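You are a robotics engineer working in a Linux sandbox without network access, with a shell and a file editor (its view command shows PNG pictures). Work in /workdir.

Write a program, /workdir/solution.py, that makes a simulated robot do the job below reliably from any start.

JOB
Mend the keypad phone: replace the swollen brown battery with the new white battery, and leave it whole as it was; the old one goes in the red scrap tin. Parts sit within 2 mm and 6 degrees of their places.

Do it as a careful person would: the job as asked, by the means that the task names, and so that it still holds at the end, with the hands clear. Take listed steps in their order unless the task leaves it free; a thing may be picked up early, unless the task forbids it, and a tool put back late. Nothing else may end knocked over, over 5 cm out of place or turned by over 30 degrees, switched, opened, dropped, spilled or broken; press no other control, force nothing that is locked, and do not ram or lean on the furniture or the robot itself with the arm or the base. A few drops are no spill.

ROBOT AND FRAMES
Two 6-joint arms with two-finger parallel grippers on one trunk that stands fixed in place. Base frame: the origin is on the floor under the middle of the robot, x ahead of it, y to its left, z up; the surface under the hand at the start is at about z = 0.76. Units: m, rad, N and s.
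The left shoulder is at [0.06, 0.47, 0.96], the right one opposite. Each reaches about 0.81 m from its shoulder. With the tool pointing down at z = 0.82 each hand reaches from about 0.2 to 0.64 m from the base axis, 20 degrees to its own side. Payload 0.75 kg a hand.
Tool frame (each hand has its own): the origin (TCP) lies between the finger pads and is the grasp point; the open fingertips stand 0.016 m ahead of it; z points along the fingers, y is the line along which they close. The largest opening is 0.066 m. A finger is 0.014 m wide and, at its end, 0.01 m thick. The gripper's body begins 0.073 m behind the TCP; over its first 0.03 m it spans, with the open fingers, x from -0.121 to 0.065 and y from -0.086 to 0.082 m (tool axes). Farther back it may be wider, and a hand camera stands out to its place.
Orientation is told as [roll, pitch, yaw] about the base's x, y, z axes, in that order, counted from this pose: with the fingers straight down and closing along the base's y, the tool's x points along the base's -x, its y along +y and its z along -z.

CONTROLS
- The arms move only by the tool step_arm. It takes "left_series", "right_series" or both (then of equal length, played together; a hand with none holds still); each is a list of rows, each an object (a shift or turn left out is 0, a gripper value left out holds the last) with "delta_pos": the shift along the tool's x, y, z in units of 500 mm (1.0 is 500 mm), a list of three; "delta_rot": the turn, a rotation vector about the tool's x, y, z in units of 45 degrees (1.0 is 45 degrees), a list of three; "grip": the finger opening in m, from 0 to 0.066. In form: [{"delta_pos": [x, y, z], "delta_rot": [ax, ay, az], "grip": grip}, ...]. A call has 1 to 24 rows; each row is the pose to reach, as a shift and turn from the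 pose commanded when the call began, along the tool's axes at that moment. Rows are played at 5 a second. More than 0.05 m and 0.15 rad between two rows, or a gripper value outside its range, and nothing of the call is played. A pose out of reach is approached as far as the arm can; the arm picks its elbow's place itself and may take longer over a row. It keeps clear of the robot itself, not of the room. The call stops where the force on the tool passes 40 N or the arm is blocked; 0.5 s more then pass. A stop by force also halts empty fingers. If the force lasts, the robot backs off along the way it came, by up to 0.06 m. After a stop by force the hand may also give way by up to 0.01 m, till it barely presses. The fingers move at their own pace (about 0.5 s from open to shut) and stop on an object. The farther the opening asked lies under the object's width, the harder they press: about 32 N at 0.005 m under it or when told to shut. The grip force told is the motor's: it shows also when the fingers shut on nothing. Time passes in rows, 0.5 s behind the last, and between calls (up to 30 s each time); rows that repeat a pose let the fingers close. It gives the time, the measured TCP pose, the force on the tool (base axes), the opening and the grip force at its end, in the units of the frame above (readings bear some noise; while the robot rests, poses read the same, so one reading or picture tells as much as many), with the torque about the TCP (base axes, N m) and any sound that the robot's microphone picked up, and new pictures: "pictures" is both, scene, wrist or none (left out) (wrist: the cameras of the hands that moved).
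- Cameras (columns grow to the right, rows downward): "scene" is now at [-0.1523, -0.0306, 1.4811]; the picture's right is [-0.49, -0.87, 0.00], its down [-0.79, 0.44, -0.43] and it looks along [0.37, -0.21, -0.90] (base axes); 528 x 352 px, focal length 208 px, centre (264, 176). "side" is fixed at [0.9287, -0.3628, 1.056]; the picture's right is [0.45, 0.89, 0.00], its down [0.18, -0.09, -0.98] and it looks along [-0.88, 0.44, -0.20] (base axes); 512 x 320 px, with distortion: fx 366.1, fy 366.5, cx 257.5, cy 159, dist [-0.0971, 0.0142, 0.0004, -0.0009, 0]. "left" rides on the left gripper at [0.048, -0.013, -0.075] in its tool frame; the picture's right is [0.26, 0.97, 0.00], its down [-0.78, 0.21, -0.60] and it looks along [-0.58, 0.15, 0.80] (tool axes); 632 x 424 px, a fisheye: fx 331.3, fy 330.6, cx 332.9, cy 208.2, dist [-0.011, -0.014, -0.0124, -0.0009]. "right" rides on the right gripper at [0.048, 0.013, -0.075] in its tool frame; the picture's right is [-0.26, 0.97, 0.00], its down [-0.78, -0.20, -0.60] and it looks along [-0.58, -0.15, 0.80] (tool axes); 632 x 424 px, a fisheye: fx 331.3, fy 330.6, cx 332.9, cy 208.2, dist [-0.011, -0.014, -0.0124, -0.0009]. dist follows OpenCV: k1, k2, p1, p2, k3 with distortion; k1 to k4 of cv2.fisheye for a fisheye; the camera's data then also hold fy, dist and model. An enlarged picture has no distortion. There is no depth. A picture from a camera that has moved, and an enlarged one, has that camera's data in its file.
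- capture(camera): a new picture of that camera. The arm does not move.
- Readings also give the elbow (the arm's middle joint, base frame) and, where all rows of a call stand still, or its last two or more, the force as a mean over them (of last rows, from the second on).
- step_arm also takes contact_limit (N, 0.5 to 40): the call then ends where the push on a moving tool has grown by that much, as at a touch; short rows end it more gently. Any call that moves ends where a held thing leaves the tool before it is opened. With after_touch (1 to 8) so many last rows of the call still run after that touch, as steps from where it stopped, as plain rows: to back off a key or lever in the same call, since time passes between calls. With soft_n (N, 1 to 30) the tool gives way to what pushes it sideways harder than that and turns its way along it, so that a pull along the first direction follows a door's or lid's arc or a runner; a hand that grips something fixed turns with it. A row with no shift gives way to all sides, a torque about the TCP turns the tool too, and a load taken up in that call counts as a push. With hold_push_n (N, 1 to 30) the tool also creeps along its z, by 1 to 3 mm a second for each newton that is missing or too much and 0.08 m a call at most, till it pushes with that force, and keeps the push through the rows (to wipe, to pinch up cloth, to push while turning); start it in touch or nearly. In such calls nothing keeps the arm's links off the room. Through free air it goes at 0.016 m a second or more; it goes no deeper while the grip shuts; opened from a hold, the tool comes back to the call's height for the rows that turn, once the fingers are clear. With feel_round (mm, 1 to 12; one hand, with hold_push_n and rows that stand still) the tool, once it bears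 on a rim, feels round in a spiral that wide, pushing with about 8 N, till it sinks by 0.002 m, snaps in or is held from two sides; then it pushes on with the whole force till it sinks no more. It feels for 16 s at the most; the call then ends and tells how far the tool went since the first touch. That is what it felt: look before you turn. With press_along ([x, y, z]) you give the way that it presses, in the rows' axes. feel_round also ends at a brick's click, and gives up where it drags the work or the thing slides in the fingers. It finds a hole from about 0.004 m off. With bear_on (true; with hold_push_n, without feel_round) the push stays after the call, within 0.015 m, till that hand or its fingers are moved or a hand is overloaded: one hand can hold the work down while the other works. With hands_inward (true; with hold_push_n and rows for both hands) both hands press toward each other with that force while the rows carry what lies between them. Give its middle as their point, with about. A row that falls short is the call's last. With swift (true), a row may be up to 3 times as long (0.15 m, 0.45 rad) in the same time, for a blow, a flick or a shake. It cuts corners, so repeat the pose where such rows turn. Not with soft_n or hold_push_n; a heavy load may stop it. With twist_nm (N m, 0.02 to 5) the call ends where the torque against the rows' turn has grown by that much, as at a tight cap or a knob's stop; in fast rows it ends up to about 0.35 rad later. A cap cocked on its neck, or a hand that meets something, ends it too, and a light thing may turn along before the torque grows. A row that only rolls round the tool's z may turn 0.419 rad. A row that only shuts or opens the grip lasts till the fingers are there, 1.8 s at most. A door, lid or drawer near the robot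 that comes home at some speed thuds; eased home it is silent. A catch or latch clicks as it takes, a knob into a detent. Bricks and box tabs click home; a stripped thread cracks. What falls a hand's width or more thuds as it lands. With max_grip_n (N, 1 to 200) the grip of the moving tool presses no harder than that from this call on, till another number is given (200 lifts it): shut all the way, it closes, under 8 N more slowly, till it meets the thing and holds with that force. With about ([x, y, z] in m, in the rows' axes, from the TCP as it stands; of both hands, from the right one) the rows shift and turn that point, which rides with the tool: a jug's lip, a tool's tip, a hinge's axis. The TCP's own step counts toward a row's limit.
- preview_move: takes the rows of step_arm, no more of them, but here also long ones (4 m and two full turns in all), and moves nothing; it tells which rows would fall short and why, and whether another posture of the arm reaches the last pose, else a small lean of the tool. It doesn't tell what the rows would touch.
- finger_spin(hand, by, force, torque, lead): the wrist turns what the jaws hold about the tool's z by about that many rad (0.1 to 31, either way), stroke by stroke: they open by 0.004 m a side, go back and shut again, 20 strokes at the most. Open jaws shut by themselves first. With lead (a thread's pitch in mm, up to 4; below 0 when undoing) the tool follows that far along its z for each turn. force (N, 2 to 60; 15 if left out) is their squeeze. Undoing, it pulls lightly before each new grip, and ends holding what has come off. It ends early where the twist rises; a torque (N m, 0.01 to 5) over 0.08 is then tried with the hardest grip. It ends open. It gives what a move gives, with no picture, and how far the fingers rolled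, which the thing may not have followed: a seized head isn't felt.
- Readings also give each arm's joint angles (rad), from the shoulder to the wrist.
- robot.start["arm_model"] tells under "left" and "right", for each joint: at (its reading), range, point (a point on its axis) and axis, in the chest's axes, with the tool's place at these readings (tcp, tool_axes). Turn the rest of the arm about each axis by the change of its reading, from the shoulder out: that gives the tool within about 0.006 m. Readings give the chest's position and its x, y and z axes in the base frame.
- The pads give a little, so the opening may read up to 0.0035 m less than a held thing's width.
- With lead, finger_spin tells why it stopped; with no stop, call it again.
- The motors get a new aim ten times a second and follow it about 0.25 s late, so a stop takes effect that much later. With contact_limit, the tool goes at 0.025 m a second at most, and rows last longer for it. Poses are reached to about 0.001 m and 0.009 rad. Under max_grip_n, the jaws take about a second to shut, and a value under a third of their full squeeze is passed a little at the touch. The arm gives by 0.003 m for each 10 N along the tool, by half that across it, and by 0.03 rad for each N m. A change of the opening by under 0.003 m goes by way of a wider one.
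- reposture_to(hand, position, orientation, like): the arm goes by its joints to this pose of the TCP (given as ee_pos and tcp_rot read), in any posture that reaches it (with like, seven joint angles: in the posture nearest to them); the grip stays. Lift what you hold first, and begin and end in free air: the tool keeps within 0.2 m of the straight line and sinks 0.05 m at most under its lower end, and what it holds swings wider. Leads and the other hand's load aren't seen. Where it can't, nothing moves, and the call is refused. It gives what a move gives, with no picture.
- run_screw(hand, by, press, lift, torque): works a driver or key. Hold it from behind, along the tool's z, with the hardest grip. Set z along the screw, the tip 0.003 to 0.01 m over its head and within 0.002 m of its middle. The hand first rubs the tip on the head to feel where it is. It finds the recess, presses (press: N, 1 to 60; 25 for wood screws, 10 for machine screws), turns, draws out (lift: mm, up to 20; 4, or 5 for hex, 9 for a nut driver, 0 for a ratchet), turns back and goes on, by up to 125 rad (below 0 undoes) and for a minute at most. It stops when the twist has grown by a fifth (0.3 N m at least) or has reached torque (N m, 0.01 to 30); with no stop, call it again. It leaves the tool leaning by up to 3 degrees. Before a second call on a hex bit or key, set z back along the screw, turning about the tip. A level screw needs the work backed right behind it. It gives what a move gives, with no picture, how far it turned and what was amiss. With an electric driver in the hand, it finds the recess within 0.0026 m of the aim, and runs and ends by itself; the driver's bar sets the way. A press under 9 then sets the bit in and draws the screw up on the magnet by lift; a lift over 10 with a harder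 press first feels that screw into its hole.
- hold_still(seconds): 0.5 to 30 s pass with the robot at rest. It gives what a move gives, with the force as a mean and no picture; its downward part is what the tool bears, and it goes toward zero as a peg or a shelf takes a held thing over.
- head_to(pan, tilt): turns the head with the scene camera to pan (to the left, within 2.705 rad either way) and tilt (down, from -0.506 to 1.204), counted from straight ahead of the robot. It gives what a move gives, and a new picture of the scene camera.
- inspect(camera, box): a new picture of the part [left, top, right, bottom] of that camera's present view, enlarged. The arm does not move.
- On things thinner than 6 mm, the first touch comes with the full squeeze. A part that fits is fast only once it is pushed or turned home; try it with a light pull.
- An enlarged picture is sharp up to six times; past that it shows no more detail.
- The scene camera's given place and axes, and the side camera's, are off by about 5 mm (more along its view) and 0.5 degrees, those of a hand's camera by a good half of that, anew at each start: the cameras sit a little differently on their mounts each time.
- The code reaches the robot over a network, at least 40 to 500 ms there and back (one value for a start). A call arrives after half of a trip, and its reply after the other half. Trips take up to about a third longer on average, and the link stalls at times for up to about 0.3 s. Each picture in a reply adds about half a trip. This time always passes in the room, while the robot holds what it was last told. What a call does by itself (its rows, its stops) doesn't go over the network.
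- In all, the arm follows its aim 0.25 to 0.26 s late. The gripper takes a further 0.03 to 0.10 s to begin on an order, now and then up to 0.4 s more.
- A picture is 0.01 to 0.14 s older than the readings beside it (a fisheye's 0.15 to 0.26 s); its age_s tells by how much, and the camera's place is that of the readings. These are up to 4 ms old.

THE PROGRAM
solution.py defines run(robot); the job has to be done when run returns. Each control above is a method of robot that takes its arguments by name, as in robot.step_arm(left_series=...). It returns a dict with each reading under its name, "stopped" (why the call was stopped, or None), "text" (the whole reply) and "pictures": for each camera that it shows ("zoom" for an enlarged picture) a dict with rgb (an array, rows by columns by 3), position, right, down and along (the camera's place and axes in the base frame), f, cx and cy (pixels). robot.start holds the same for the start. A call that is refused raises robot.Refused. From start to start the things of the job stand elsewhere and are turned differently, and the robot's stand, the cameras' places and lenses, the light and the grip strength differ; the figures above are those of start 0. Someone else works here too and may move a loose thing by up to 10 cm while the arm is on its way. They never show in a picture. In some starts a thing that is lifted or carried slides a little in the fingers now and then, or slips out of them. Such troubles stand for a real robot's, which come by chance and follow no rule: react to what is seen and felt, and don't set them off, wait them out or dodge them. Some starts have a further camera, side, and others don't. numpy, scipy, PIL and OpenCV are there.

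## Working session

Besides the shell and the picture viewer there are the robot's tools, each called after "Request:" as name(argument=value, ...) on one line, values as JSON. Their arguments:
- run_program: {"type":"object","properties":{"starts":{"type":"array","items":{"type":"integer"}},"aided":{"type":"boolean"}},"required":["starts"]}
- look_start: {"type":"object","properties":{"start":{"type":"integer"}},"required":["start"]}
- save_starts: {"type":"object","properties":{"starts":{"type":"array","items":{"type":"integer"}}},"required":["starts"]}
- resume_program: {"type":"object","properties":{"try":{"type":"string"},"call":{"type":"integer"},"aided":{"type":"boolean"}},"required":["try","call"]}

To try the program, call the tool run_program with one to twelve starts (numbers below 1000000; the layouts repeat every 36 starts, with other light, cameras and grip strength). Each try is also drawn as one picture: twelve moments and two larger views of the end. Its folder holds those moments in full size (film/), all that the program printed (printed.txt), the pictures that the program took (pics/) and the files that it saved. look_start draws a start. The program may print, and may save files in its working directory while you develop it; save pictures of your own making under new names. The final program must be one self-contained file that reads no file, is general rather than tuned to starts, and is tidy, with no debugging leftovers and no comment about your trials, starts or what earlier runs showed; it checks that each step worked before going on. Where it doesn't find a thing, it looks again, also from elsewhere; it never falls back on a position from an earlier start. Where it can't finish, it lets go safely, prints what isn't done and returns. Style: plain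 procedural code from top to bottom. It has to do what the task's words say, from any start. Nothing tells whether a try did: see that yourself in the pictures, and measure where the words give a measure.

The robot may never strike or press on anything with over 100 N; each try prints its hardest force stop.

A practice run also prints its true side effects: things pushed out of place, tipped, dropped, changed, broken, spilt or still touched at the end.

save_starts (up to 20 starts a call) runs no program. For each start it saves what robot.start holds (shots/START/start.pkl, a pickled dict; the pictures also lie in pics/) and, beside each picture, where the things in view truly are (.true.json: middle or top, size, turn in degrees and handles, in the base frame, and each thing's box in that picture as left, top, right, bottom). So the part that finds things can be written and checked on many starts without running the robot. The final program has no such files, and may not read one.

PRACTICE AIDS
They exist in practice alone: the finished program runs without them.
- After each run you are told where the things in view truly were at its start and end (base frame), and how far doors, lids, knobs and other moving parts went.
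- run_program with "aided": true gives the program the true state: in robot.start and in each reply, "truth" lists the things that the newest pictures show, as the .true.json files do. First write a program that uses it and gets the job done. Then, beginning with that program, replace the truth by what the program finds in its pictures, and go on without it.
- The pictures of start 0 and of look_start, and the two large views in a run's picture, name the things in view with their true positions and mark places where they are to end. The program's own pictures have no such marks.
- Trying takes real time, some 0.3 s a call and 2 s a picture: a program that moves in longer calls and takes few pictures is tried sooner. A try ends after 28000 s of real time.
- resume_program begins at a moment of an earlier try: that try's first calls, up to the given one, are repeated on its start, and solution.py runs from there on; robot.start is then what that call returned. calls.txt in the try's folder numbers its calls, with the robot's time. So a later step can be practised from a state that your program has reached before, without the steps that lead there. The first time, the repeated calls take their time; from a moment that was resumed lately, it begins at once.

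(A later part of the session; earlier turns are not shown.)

Request:
run_program(starts=[18], aided=true)

```text
start 18: the program ran to its end; ended at 79 s after 51 calls; force stops 0; side effects: kp phone is still touched; kp cover is still touched; picture: runs/012_start18/film.png
truly, at the start (base frame, m): black keypad phone middle [0.339, -0.015, 0.768], turned -86.0 degrees; new white battery middle [0.425, 0.17, 0.765], turned -162.0 degrees; teal battery cover middle [0.32, -0.016, 0.772], turned -86.0 degrees; tin top [0.372, -0.133, 0.764], turned -94.0 degrees; red scrap tin middle [0.372, -0.133, 0.774], turned -94.0 degrees; battery rest middle [0.429, 0.103, 0.766], turned -113.0 degrees; power bank button middle [0.614, -0.095, 0.779], slid to -0.0 (shut 0.0, open 0.002); charging board middle [0.55, 0.04, 0.763], turned -86.0 degrees; cordless soldering iron middle [0.693, -0.165, 0.786], turned 0.0 degrees; soldering iron rest middle [0.674, -0.165, 0.774], turned 0.0 degrees; red opened phone middle [0.535, 0.37, 0.764], turned -90.0 degrees; wireless power bank middle [0.695, -0.07, 0.769], turned -90.0 degrees; hot plate dial middle [0.685, 0.222, 0.788], turned to -50.0 degrees (shut -50.0, open 50.0)
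truly, at the end (base frame, m): black keypad phone middle [0.325, -0.003, 0.768], turned -17.0 degrees; new white battery middle [0.425, 0.17, 0.765], turned -162.0 degrees; teal battery cover middle [0.32, -0.021, 0.772], turned -17.0 degrees; tin top [0.372, -0.133, 0.764], turned -94.0 degrees; red scrap tin middle [0.372, -0.133, 0.774], turned -94.0 degrees; battery rest middle [0.429, 0.103, 0.766], turned -113.0 degrees; charging board middle [0.55, 0.04, 0.763], turned -86.0 degrees; power bank button middle [0.614, -0.095, 0.779], slid to -0.0 (shut 0.0, open 0.002); wireless power bank middle [0.695, -0.07, 0.769], turned -90.0 degrees; cordless soldering iron middle [0.693, -0.165, 0.786], turned 0.0 degrees; soldering iron rest middle [0.674, -0.165, 0.774], turned 0.0 degrees; battery charger middle [0.725, 0.05, 0.774], turned -90.0 degrees; hot plate dial middle [0.685, 0.222, 0.788], turned to -50.0 degrees (shut -50.0, open 50.0); charger lid middle [0.737, 0.051, 0.793], turned to -0.0 degrees (shut 0.0, open 105.0); red opened phone middle [0.535, 0.37, 0.764], turned -90.0 degrees
truly, parts that move: power bank button slides from 0 (shut) to 2 (open) mm: -0 at the start, -0 to -0 on the way, -0 at the end; hot plate dial turns from -50 (shut) to 50 (open) degrees: -50 at the start, -50 to -50 on the way, -50 at the end; hot plate power button slides from 0 (shut) to 2 (open) mm: -0 at the start, -0 to -0 on the way, -0 at the end; charger lid turns from 0 (shut) to 105 (open) degrees: -0 at the start, -0 to -0 on the way, -0 at the end
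th teal battery cover [0.32, -0.014, 0.772] -18.0 1 [0.767, 0.778] [0.05, 0.079, 0.008]
      truth black keypad phone [0.326, 0.004, 0.769] -18.0 1 [0.76, 0.778] [0.05, 0.116, 0.016]
L tip [150.49   1.08  54.19  50.87   1.15 169.  ] 0.532258064516129 [325.5  -23.17 785.87   2.48  -0.78  75.23]
L tip [  93.5    -4.07   29.57  -48.76   -1.16 -171.98] 0.45161290322580644 [324.3  -23.16 784.08   2.67  -0.19  75.  ]
L tip [  78.14  -10.99   30.27  -49.45   -4.3  -168.64] 0.45161290322580644 [327.39 -27.97 782.64   2.54   0.2   73.24]
[10.3  8.1 33.5]
F 1 [-1.6 -1.9 -9. ] [10.   7.8 35.1] [-10.31  -3.27 -11.36  -0.54   1.09   1.08]
tip [ -2.73  -0.01 -13.24  -1.4  -25.47   0.83] 0.8387096774193549 [318.94 -18.83 776.58   2.23   0.07  68.88]
      truth teal battery cover [0.32, -0.021, 0.771] -17.0 0 [0.767, 0.776] [0.05, 0.079, 0.008]
      truth black keypad phone [0.326, -0.004, 0.768] -18.0 0 [0.76, 0.776] [0.05, 0.116, 0.016]
F 2 [ -4.5  -6.7 -11.3] [ 9.8  7.8 34.8] [-10.47  -2.98 -11.51  -0.68   1.18   1.02]
tip [ -2.74  -0.03 -13.26  -1.44 -25.43   0.82] 0.8548387096774194 [318.6  -18.84 776.44   2.12   0.06  68.84]
      truth teal battery cover [0.32, -0.021, 0.772] -18.0 0 [0.767, 0.776] [0.05, 0.079, 0.008]
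      truth black keypad phone [0.326, -0.004, 0.768] -18.0 0 [0.76, 0.776] [0.05, 0.116, 0.016]
F 3 [ -6.3  -6.  -17.4] [ 9.1  9.5 34.7] [ -9.87  -2.64 -11.04  -0.73   1.13   1.41]
tip [ -2.74  -0.02 -13.26  -1.44 -25.44   0.84] 0.8387096774193549 [318.48 -18.18 776.95   2.09  -0.01  69.21]
      truth teal battery cover [0.32, -0.021, 0.772] -17.0 0 [0.768, 0.776] [0.05, 0.079, 0.008]
      truth black keypad phone [0.326, -0.004, 0.768] -17.0 0 [0.76, 0.776] [0.05, 0.116, 0.016]
F 4 [ -8.  -12.2 -15.6] [ 9.2 11.3 35.9] [-10.15  -2.66 -11.25  -0.82   1.26   1.04]
tip [ -2.74  -0.04 -13.29  -1.47 -25.36   0.81] 0.8548387096774194 [318.39 -18.43 776.75   2.    -0.    68.87]
      truth teal battery cover [0.32, -0.021, 0.772] -17.0 0 [0.768, 0.776] [0.05, 0.079, 0.008]
      truth black keypad phone [0.325, -0.004, 0.768] -17.0 0 [0.76, 0.776] [0.05, 0.116, 0.016]
F 6 [ -9.1 -13.5 -23.9] [ 7.9 11.7 36.3] [-10.07  -3.13 -11.13  -0.94   1.2    1.54]
tip [ -2.73  -0.04 -13.28  -1.44 -25.37   0.8 ] 0.8387096774193549 [318.81 -18.55 776.87   1.9   -0.14  69.37]
      truth teal battery cover [0.32, -0.021, 0.772] -17.0 0 [0.768, 0.776] [0.05, 0.079, 0.008]
      truth black keypad phone [0.325, -0.003, 0.768] -17.0 0 [0.76, 0.776] [0.05, 0.116, 0.016]
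```

```bash
cd /workdir && ls && cat core.py
```

```text
an4.py
base.py
cal1.py
cal2.py
cal3.py
core.py
dev.py
e1.py
e2.py
e3.py
e4.py
e5.py
e6.py
e7.py
e8.py
e9.py
kin.py
mont.py
pics
plan1.py
runs
shots
solution.py
start0
tab.py
vis.py
import numpy as np
import cv2

TURNING = [0, 1, 3, 4, 5, 6]
STIFFNESS = np.array([80.0, 80.0, 80.0, 30.0, 30.0, 10.0])
DEAD_BAND = np.array([0.003, 0.0195, 0.009, 0.0055, 0.0045, 0.006])
DOWN = np.diag([-1.0, 1.0, -1.0])
HANDS = {}


def turn(v):
    return cv2.Rodrigues(np.asarray(v, float))[0]


def turn_of(R):
    v = np.array([R[2, 1] - R[1, 2], R[0, 2] - R[2, 0], R[1, 0] - R[0, 1]]) / 2
    s, c = np.linalg.norm(v), (np.trace(R) - 1) / 2
    return v * np.arctan2(s, c) / s if s > 1e-7 else cv2.Rodrigues(R)[0].ravel()


def frame(p=(0, 0, 0), R=None):
    T = np.eye(4)
    T[:3, 3] = p
    if R is not None:
        T[:3, :3] = R
    return T


def inv(T):
    return frame(-T[:3, :3].T @ T[:3, 3], T[:3, :3].T)


def apply(T, P):
    return np.asarray(P) @ T[:3, :3].T + T[:3, 3]


def upright(R):
    u, _, v = np.linalg.svd(R)
    return u @ v


def read_pose(reply, name):
    roll, pitch, yaw = reply[name + '_tcp_rot']
    return frame(reply[name + '_ee_pos'], turn([0, 0, yaw]) @ turn([0, pitch, 0]) @ turn([roll, 0, 0]) @ DOWN)


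def camera_pose(pic):
    return frame(pic['position'], upright(np.array([pic['right'], pic['down'], pic['along']]).T))


def forward(hand, q):
    R, t, axes, points = np.eye(3), np.zeros(3), [], []
    for axis, point, angle in zip(hand['axes'], hand['points'], q - hand['zero']):
        axes.append(R @ axis)
        points.append(R @ point + t)
        step = turn(axis * angle)
        t = t + R @ (point - step @ point)
        R = R @ step
    T = frame(t, R) @ hand['tool']
    axes = np.array(axes)
    return T, np.vstack([np.cross(axes, T[:3, 3] - np.array(points)).T, axes.T])


def gap(A, B):
    return np.r_[B[:3, 3] - A[:3, 3], turn_of(B[:3, :3] @ A[:3, :3].T)]


def joints_for(hand, T, q):
    q = np.array(q, float)
    for _ in range(40):
        now, J = forward(hand, q)
        e = gap(now, T)
        if np.abs(e).max() < 2e-5:
            break
        d = J.T @ np.linalg.solve(J @ J.T + 1e-5 * np.eye(6), e)
        q = np.clip(q + d * min(1, 0.4 / np.abs(d).max()), hand['limits'][:, 0], hand['limits'][:, 1])
    return q


def note(reply):
    for name, hand in HANDS.items():
        hand['q'] = np.array(reply[name + '_joint angles'])[TURNING]
        hand['pose'] = forward(hand, hand['q'])[0]
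        hand['opening'] = reply[name + '_opening']
        hand['force'] = np.array(reply[name + '_contact_force'])
    return reply


def set_up(robot):
    start = robot.start
    chest = frame(start['chest position'], upright(np.array(start['chest axes']).T))
    for name in ('left', 'right'):
        m = start['arm_model'][name]
        axes = np.array(m['axis'])[TURNING] @ chest[:3, :3].T
        hand = dict(name=name, zero=np.array(m['at'])[TURNING], limits=np.array(m['range'])[TURNING],
                    axes=axes / np.linalg.norm(axes, axis=1)[:, None], points=apply(chest, m['point'])[TURNING],
                    tool=chest @ frame(m['tcp'], upright(np.array(m['tool_axes']).T)),
                    bias=np.array([0, -0.012, 0.005, 0, -0.003, 0]))
        hand['aim'] = hand['tool']
        hand['mount'] = inv(hand['tool']) @ camera_pose(start['pictures'][name])
        hand['eye'] = hand['mount']
        HANDS[name] = hand
    note(start)


def play(robot, hand, aims, grip=None, **options):
    """Sends the poses as rows; tells why the call stopped, if it did."""
    for first in range(0, len(aims), 24):
        part = aims[first:first + 24]
        rows = []
        for T in part:
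            d = inv(hand['aim']) @ T
            row = {'delta_pos': (d[:3, 3] / 0.5).tolist(), 'delta_rot': (turn_of(d[:3, :3]) / (np.pi / 4)).tolist()}
            if grip is not None:
                row['grip'] = float(grip)
            rows.append(row)
        reply = note(robot.step_arm(**{hand['name'] + '_series': rows}, **options))
        hand['aim'] = part[-1]
        if reply['stopped']:
            hand['aim'] = hand['pose']
            break
    return reply


def between(A, B, u):
    e = gap(A, B) * u
    return frame(A[:3, 3] + e[:3], turn(e[3:]) @ A[:3, :3])


def spaced(start, aims):
    out = []
    for T in aims:
        e = gap(start, T)
        n = int(max(np.linalg.norm(e[:3]) / 0.045, np.linalg.norm(e[3:]) / 0.14)) + 1
        out += [between(start, T, (k + 1) / n) for k in range(n)]
        start = T
    return out


def move(robot, hand, goal, step=0.025, grip=None, learn=True, **options):
    """A straight move, each joint aimed beyond its goal by the lag of its friction."""
    start, q = hand['pose'], hand['q']
    e = gap(start, goal)
    n = int(max(np.linalg.norm(e[:3]) / step, np.linalg.norm(e[3:]) / min(0.12, step * 6))) + 1
    aims = []
    for k in range(n):
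        last, q = q, joints_for(hand, between(start, goal, (k + 1) / n), q)
        way = np.clip((q - last) * n / 0.002, -1, 1)
        aim = q + hand['bias'] + DEAD_BAND * way
        aims.append(forward(hand, aim)[0])
    before = hand['q']
    reply = play(robot, hand, spaced(hand['aim'], aims), grip, **options)
    if learn and not reply['stopped']:
        sure = (np.abs(way) > 0.99) & (((hand['q'] - before) * way > 0.0015) | (np.abs(q - hand['q']) > 0.002))
        hand['bias'] = hand['bias'] + 0.5 * sure * np.clip(q - hand['q'], -0.02, 0.02)
    return reply


def settle(robot, hand, goal, within=0.0006, tries=5, **options):
    for _ in range(tries):
        move(robot, hand, goal, **options)
        e = gap(hand['pose'], goal)
        if np.linalg.norm(e[:3]) < within and np.linalg.norm(e[3:]) < 12 * within:
            return True
    return False


def set_grip(robot, hand, opening, **options):
    return play(robot, hand, [hand['aim']] * 3, opening, **options)


def pixels(pic, P):
    x, y, z = P[..., 0], P[..., 1], P[..., 2]
    if pic.get('model') == 'fisheye':
        r = np.hypot(x, y) + 1e-12
        t = np.arctan2(r, z)
        k, s = pic['dist'], t * t
        g = t * (1 + s * (k[0] + s * (k[1] + s * (k[2] + s * k[3])))) / r
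    else:
        g = 1 / np.maximum(z, 1e-4)
    return np.stack([pic['cx'] + pic['f'] * x * g, pic['cy'] + pic.get('fy', pic['f']) * y * g], -1)


def sample(img, uv):
    uv = uv.astype(np.float32)
    return cv2.remap(img, uv[..., 0], uv[..., 1], cv2.INTER_LINEAR, borderMode=cv2.BORDER_REPLICATE)


def find_edges(pic, img, P, T, reach):
    uv = pixels(pic, P)
    t = pixels(pic, P + 1e-4 * T) - uv
    t /= np.linalg.norm(t, axis=1, keepdims=True) + 1e-12
    n = np.stack([t[:, 1], -t[:, 0]], 1)
    s = np.arange(-reach - 1, reach + 1.01, 0.5)
    prof = sum(sample(img, uv[:, None] + s[None, :, None] * n[:, None] + a * t[:, None]) for a in (-1.5, 0, 1.5)) / 3
    g = np.linalg.norm(np.atleast_3d(prof[:, 2:] - prof[:, :-2]), axis=2)
    s = s[1:-1]
    k = np.clip(np.argmax(g * np.exp(-0.5 * (s / reach) ** 2), 1), 1, len(s) - 2)
    i = np.arange(len(k))
    a, b, c = g[i, k - 1], g[i, k], g[i, k + 1]
    d = s[k] + 0.5 * np.clip(0.5 * (a - c) / np.minimum(a - 2 * b + c, -1e-6), -1, 1)
    H, W = img.shape[:2]
    ok = (uv[:, 0] > 3) & (uv[:, 0] < W - 4) & (uv[:, 1] > 3) & (uv[:, 1] < H - 4)
    return uv + d[:, None] * n, n, b * ok


def solve(res, x, x0, sigma, soft, rounds=4):
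    x, sigma = np.array(x, float), np.asarray(sigma, float)
    for _ in range(rounds):
        r = res(x)
        J = np.stack([(res(x + 1e-6 * e) - r) / 1e-6 for e in np.eye(len(x))], 1) * sigma
        w = 1 / (1 + (r / soft) ** 2) / soft ** 2
        H = J.T @ (J * w[:, None]) + np.eye(len(x))
        x = x - sigma * np.linalg.solve(H, J.T @ (w * r) + (x - x0) / sigma)
    return x, res(x), sigma * np.sqrt(np.diag(np.linalg.inv(H)))


def segments(S, n=12):
    u = np.linspace(0.08, 0.92, n)[:, None]
    S = np.array(S, float)
    return (np.vstack([a + u * (b - a) for a, b in S]),
            np.vstack([0 * u + (b - a) / np.linalg.norm(b - a) for a, b in S]))


def fit_outline(pic, img, outline, T, reaches, sigma=(0.01, 0.03)):
    """Refines the pose T (in the camera's frame) of a thing whose edges outline(eye) gives."""
    for reach in reaches:
        P, D = outline(inv(T)[:3, 3])
        found, n, strength = find_edges(pic, img, apply(T, P), D @ T[:3, :3].T, reach)
        w = np.minimum(strength / 6, 1)
        x, r, sd = solve(lambda x: ((pixels(pic, apply(T @ frame(x[:3], turn(x[3:])), P)) - found) * n).sum(1) * w,
                         np.zeros(6), 0, np.repeat(sigma, 3), reach / 4, 3)
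        T = T @ frame(x[:3], turn(x[3:]))
    return T, np.mean((np.abs(r) < 0.7) & (w > 0.5))


TIP = np.array([0.0035, 0, 0.016])


def finger_edges(opening):
    S = []
    for s, (back, top, out) in ((-1, (0.105, 0.2105, 0.380)), (1, (0.095, 0.185, 0.458))):
        a, b = TIP + [0.005, s * (opening / 2 - 0.0001), 0], TIP + [-0.005, s * (opening / 2 - 0.0001), 0]
        c = a + [0, s * 0.0017, 0]
        S += [(a, b), (b, b + 0.015 * np.array([-0.366, s * back, -1])), (c, c + 0.012 * np.array([top, s * out, -1]))]
    return segments(S, 14)


def zoom(robot, hand, P, margin=12):
    """An enlarged hand picture that holds the points P (tool frame)."""
    lens = robot.start['pictures'][hand['name']]
    uv = pixels(lens, apply(inv(hand['eye']), P))
    H, W = lens['rgb'].shape[:2]
    lo, hi = np.maximum(uv.min(0) - margin, 0), np.minimum(uv.max(0) + margin, [W, H])
    return robot.inspect(camera=hand['name'], box=[int(v) for v in (*lo, *hi)])['pictures']['zoom']


def smooth(pic, s=0.8):
    return cv2.GaussianBlur(pic['rgb'].astype(np.float32), (0, 0), s)


def find_camera(robot, hand):
    P, D = finger_edges(0.066)
    pic = zoom(robot, hand, P, 25)
    T = inv(hand['mount'])
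    img = smooth(pic, 2.0)
    gx, gy = cv2.Sobel(img, -1, 1, 0) / 8, cv2.Sobel(img, -1, 0, 1) / 8
    r = np.arange(-0.008, 0.0081, 0.0006)
    shifts = np.stack(np.meshgrid(r, r, r), -1).reshape(-1, 3)
    t = pixels(pic, apply(T, P + 1e-4 * D)) - pixels(pic, apply(T, P))
    t /= np.linalg.norm(t, axis=1, keepdims=True)
    uv = pixels(pic, apply(T, P[None] + shifts[:, None]))
    score = np.minimum(np.linalg.norm(sample(gx, uv) * t[:, 1, None] - sample(gy, uv) * t[:, 0, None], axis=2), 4).mean(1)
    T, good = fit_outline(pic, smooth(pic), lambda eye: (P, D), T @ frame(shifts[score.argmax()]), (5, 3, 2), (0.003, 0.0003))
    hand['eye'] = inv(T)
    print('eye', hand['name'], np.round(gap(hand['mount'], hand['eye']) * 1000, 2), good)


def ring(length, width, radius, n=10):
    P, N = [], []
    for k, (sx, sy) in enumerate(((1, 1), (-1, 1), (-1, -1), (1, -1))):
        c = np.array([sx * (length / 2 - radius), sy * (width / 2 - radius)])
        for a in (k + np.array([0.2, 0.5, 0.8])) * np.pi / 2:
            N.append([np.cos(a), np.sin(a)])
            P.append(c + radius * np.array(N[-1]))
        m = n * 3 // 2 if k % 2 == 0 else n
        for u in (np.arange(m) + 0.5) / m:
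            N.append([np.cos((k + 1) * np.pi / 2), np.sin((k + 1) * np.pi / 2)])
            P.append(c + (c * ([-1, 1] if k % 2 == 0 else [1, -1]) - c) * u + radius * np.array(N[-1]))
    return np.array(P), np.array(N)


def slab_outline(size, eye):
    length, width, radius, bevel, height = size
    P, N = ring(length, width, radius)
    side = ((eye[:2] - P) * N).sum(1)
    sloped = side + eye[2] + bevel > 0
    z = np.where(side > 0, -height, np.where(sloped, -bevel, 0))
    return np.c_[P - N * np.where(sloped, 0, bevel)[:, None], z], np.c_[-N[:, 1], N[:, 0], 0 * z]


COVER = (0.0786, 0.05, 0.0063, 0.0004, 0.0077)


def tealness(pic):
    f = smooth(pic)
    return np.clip(100 * (f[..., 1] - f[..., 0]) / (f[..., 1] + f[..., 0] + 30), 0, 25)


def corners(length, width):
    return np.array([[sx * length / 2, sy * width / 2, 0] for sx in (-1, 1) for sy in (-1, 1)])


def see_cover(robot, hand, guess, reaches=(100, 60, 30, 15, 8, 4, 3)):
    local = inv(hand['pose']) @ guess
    pic = zoom(robot, hand, apply(local, corners(0.10, 0.07)))
    T, good = fit_outline(pic, tealness(pic), lambda eye: slab_outline(COVER, eye), inv(hand['eye']) @ local, reaches)
    return hand['pose'] @ hand['eye'] @ T, good


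def pushing(hand, pose, force, at=TIP):
    """The aim with which the hand, at this pose, presses with this force at a point of the tool."""
    q = joints_for(hand, pose, hand['q'])
    J = forward(hand, q)[1]
    torque = J.T @ np.r_[force, np.cross(pose[:3, :3] @ at, force)]
    return forward(hand, q + hand['bias'] + torque / STIFFNESS + DEAD_BAND * np.clip(torque / STIFFNESS / DEAD_BAND, -1, 1))[0]


def hand_balls(opening):
    """The hand as balls (x, y, z, radius) in the tool's frame."""
    B = []
    for s in (-1, 1):
        y = opening / 2
        B += [(0.0035, s * (y + 0.002), 0.011, 0.005), (0.003, s * (y + 0.006), 0.0, 0.009), (0.002, s * (y + 0.011), -0.014, 0.015)]
        B += [(x, s * (y + 0.016), z, 0.016) for x in (-0.014, 0.015) for z in (-0.034, -0.052)]
    B += [(0, y, -0.085, 0.023) for y in np.linspace(-0.064, 0.064, 7)]
    B += [(x, 0, -0.092, 0.02) for x in (-0.028, 0.025)] + [(0.048, y, -0.082, 0.015) for y in (-0.013, 0.013)]
    B += [(x, y, z, 0.021) for x, z in ((-0.103, -0.111), (-0.08, -0.121), (-0.055, -0.122)) for y in (-0.013, 0.013)]
    B += [(-0.008, 0, z, 0.04) for z in (-0.115, -0.15)] + [(0, 0, -0.195, 0.038)]
    return np.array(B)
```

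```bash
cd /workdir && cat dev.py e9.py && cat runs/012_start18/printed.txt && ls runs/012_start18/pics
```

```text
import pickle
np.set_printoptions(suppress=True, linewidth=200, precision=2)
LOG=[]
class Rec:
    def __init__(s,robot): s.r=robot; s.start=robot.start; s.Refused=robot.Refused; LOG.append(('start',{},robot.start,{})); s.truth={t['name']:t for t in robot.start.get('truth',[])}
    def __getattr__(s,n):
        f=getattr(s.r,n)
        def g(**k):
            c={h:dict(v) for h,v in HANDS.items()}
            o=f(**k); LOG.append((n,k,o,c))
            s.truth.update({t['name']:t for t in o.get('truth',[])})
            x=extra(o)
            if x and n!='inspect': print('   call',len(LOG)-1,n,x)
            return o
        return g
def dump(): pickle.dump(LOG,open('log.pkl','wb'))
KEEP=('clock','left_','right_','chest','head pan','left joints allow','right joints allow')
def extra(r): return ' | '.join(l for l in r['text'].split('\n') if not l.startswith(KEEP))
def true_frame(robot,name,z):
    t=robot.truth[name]; return frame([*t['centre'][:2],z],turn([0,0,np.radians(t['yaw']+90)]))
def mm(T): return np.r_[T[:3,3]*1000,np.degrees(turn_of(T[:3,:3]))]
def tip_pose(T,p,pitch=0,yaw=0): return T@frame(p,turn([0,0,yaw])@turn([0,pitch,0])@DOWN)@frame(-TIP)
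def tip_in(hand,T): return mm(inv(T)@hand['pose']@frame(TIP,DOWN))
def tr(robot,*names):
    for n in names:
        t=robot.truth.get(n)
        if t: print('      truth',n,t['centre'],t['yaw'],t['tilt'],t['foot_top_z'],t['size'])
def side(robot,P,half=40,cam='side'):
    p=robot.start['pictures'][cam] if cam in robot.start['pictures'] else robot.capture(camera=cam)['pictures'][cam]
    u,v=pixels(p,apply(inv(camera_pose(p)),P)); H,W=p['rgb'].shape[:2]
    return robot.inspect(camera=cam,box=[int(max(0,u-half)),int(max(0,v-half*.62)),int(min(W,u+half)),int(min(H,v+half*.62))])
def press(robot,h,P,F,n=6):
    return play(robot,h,spaced(h['aim'],[between(h['aim'],pushing(h,P,np.array(F,float)),u) for u in np.linspace(0,1,n+1)[1:]]))
def run(robot):
    robot=Rec(robot); set_up(robot)
    L,R=HANDS['left'],HANDS['right']
    C=true_frame(robot,'teal battery cover',0.776)
    move(robot,L,frame([0.33,0.30,0.95],DOWN))
    find_camera(robot,L)
    h=R
    move(robot,h,tip_pose(C,[-0.03,0,0.06]))
    find_camera(robot,h)
    for z in (0.02,0.006,-0.0042):
        C,good=see_cover(robot,h,C); print('tip',tip_in(h,C),good,mm(C))
        n=len(LOG); ok=settle(robot,h,tip_pose(C,[0,0,z],-0.45),step=0.01); print(ok,len(LOG)-n,h['bias']*1000)
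    r=set_grip(robot,h,0.04,max_grip_n=20); r=set_grip(robot,h,0.04); print(r['right_opening'],r['right_gripper_force'])
    C,good=see_cover(robot,h,C); print('tip',tip_in(h,C),good,mm(C))
    held=inv(C)@h['pose']
    C1=C@frame([0,0,0.004],turn([0,0,1.2]))
    move(robot,h,C@frame([0,0,0.004])@held,step=0.002)
    move(robot,h,C1@held,step=0.01)
    settle(robot,h,C1@frame([0,0,-0.004])@held,step=0.002,tries=2)
    tr(robot,'teal battery cover','black keypad phone')
    C,good=see_cover(robot,h,h['pose']@inv(held)); print('tip',tip_in(h,C),good,mm(C))
    tr(robot,'teal battery cover','black keypad phone')
    CL=true_frame(robot,'teal battery cover',0.776)
    move(robot,L,tip_pose(CL,[0.14,0,0.07],-0.55,np.pi))
    for x,z in ((0.09,0.025),(0.066,0.008),(0.066,0.002)):
        CL,good=see_cover(robot,L,CL); print('L tip',tip_in(L,CL),good,mm(CL))
        settle(robot,L,tip_pose(CL,[x,0,z],-0.55,np.pi),step=0.01,grip=0.02,tries=2)
    press(robot,L,L['pose'],[0,0,-3]); print(L['force'])
    side(robot,C[:3,3]+[0,0,0.03],100)
    P0=R['pose']
    for F in (1,2,3,4,6):
        press(robot,R,P0,[0,0,F],3); print('F',F,R['force'],L['force'],mm(inv(C)@R['pose']@inv(held)))
        C2,good=see_cover(robot,h,h['pose']@inv(held)); print('tip',tip_in(h,C2),good,mm(C2)); tr(robot,'teal battery cover','black keypad phone','swollen brown battery')
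        if R['pose'][2,3]>P0[2,3]+0.008: break
    side(robot,C[:3,3]+[0,0,0.01],50)
    dump()
eye left [-0.62  1.99  5.61 -0.83  0.02  1.41] 0.75
eye right [ 0.02  0.73  1.46 -0.01  0.06 -0.04] 1.0
tip [-25.8   -3.81  58.97  -0.92   0.2    3.68] 0.967741935483871 [317.84 -14.49 778.98   0.62  -0.48   0.03]
True 5 [  0.24 -11.23   4.92   7.44  -8.67  -5.27]
tip [  0.09  -3.13  21.9   -2.05 -25.65  -0.17] 0.9838709677419355 [317.29 -11.05 777.43   2.45  -0.45   0.58]
True 3 [  1.32 -11.33   1.93   7.82  -6.39  -3.85]
tip [  0.5    0.66   6.44   0.02 -26.06   0.34] 0.9516129032258065 [317.2  -11.85 776.83   2.38  -0.31   0.54]
False 5 [  1.32 -11.18   1.41   5.34  -3.83  -1.76]
0.0492 20.0
tip [ -0.74   0.11  -4.11   0.06 -25.44  -0.06] 0.8387096774193549 [317.81 -10.86 777.25   2.74  -0.4    0.15]
      truth teal battery cover [0.32, -0.014, 0.773] -18.0 2 [0.767, 0.778] [0.05, 0.079, 0.008]
      truth black keypad phone [0.326, 0.004, 0.769] -18.0 2 [0.76, 0.778] [0.05, 0.116, 0.016]
tip [ -0.77   0.07  -4.01  -0.   -26.1   -0.09] 0.8387096774193549 [318.76 -10.11 779.22   1.99  -1.55  68.33]
      truth teal battery cover [0.32, -0.014, 0.772] -18.0 1 [0.767, 0.778] [0.05, 0.079, 0.008]
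      truth black keypad phone [0.326, 0.004, 0.769] -18.0 1 [0.76, 0.778] [0.05, 0.116, 0.016]
L tip [150.49   1.08  54.19  50.87   1.15 169.  ] 0.532258064516129 [325.5  -23.17 785.87   2.48  -0.78  75.23]
L tip [  93.5    -4.07   29.57  -48.76   -1.16 -171.98] 0.45161290322580644 [324.3  -23.16 784.08   2.67  -0.19  75.  ]
L tip [  78.14  -10.99   30.27  -49.45   -4.3  -168.64] 0.45161290322580644 [327.39 -27.97 782.64   2.54   0.2   73.24]
[10.3  8.1 33.5]
F 1 [-1.6 -1.9 -9. ] [10.   7.8 35.1] [-10.31  -3.27 -11.36  -0.54   1.09   1.08]
tip [ -2.73  -0.01 -13.24  -1.4  -25.47   0.83] 0.8387096774193549 [318.94 -18.83 776.58   2.23   0.07  68.88]
      truth teal battery cover [0.32, -0.021, 0.771] -17.0 0 [0.767, 0.776] [0.05, 0.079, 0.008]
      truth black keypad phone [0.326, -0.004, 0.768] -18.0 0 [0.76, 0.776] [0.05, 0.116, 0.016]
F 2 [ -4.5  -6.7 -11.3] [ 9.8  7.8 34.8] [-10.47  -2.98 -11.51  -0.68   1.18   1.02]
tip [ -2.74  -0.03 -13.26  -1.44 -25.43   0.82] 0.8548387096774194 [318.6  -18.84 776.44   2.12   0.06  68.84]
      truth teal battery cover [0.32, -0.021, 0.772] -18.0 0 [0.767, 0.776] [0.05, 0.079, 0.008]
      truth black keypad phone [0.326, -0.004, 0.768] -18.0 0 [0.76, 0.776] [0.05, 0.116, 0.016]
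F 3 [ -6.3  -6.  -17.4] [ 9.1  9.5 34.7] [ -9.87  -2.64 -11.04  -0.73   1.13   1.41]
tip [ -2.74  -0.02 -13.26  -1.44 -25.44   0.84] 0.8387096774193549 [318.48 -18.18 776.95   2.09  -0.01  69.21]
      truth teal battery cover [0.32, -0.021, 0.772] -17.0 0 [0.768, 0.776] [0.05, 0.079, 0.008]
      truth black keypad phone [0.326, -0.004, 0.768] -17.0 0 [0.76, 0.776] [0.05, 0.116, 0.016]
F 4 [ -8.  -12.2 -15.6] [ 9.2 11.3 35.9] [-10.15  -2.66 -11.25  -0.82   1.26   1.04]
tip [ -2.74  -0.04 -13.29  -1.47 -25.36   0.81] 0.8548387096774194 [318.39 -18.43 776.75   2.    -0.    68.87]
      truth teal battery cover [0.32, -0.021, 0.772] -17.0 0 [0.768, 0.776] [0.05, 0.079, 0.008]
      truth black keypad phone [0.325, -0.004, 0.768] -17.0 0 [0.76, 0.776] [0.05, 0.116, 0.016]
F 6 [ -9.1 -13.5 -23.9] [ 7.9 11.7 36.3] [-10.07  -3.13 -11.13  -0.94   1.2    1.54]
tip [ -2.73  -0.04 -13.28  -1.44 -25.37   0.8 ] 0.8387096774193549 [318.81 -18.55 776.87   1.9   -0.14  69.37]
      truth teal battery cover [0.32, -0.021, 0.772] -17.0 0 [0.768, 0.776] [0.05, 0.079, 0.008]
      truth black keypad phone [0.325, -0.003, 0.768] -17.0 0 [0.76, 0.776] [0.05, 0.116, 0.016]
000_left.json
000_left.png
000_right.json
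000_right.png
000_scene.json
000_scene.png
000_side.json
000_side.png
002_zoom.json
002_zoom.png
005_zoom.json
005_zoom.png
006_zoom.json
006_zoom.png
013_zoom.json
013_zoom.png
018_zoom.json
018_zoom.png
028_zoom.json
028_zoom.png
034_zoom.json
034_zoom.png
037_zoom.json
037_zoom.png
040_zoom.json
040_zoom.png
044_zoom.json
044_zoom.png
049_zoom.json
049_zoom.png
051_zoom.json
051_zoom.png
054_zoom.json
054_zoom.png
056_zoom.json
056_zoom.png
059_zoom.json
059_zoom.png
061_zoom.json
061_zoom.png
062_zoom.json
062_zoom.png
```

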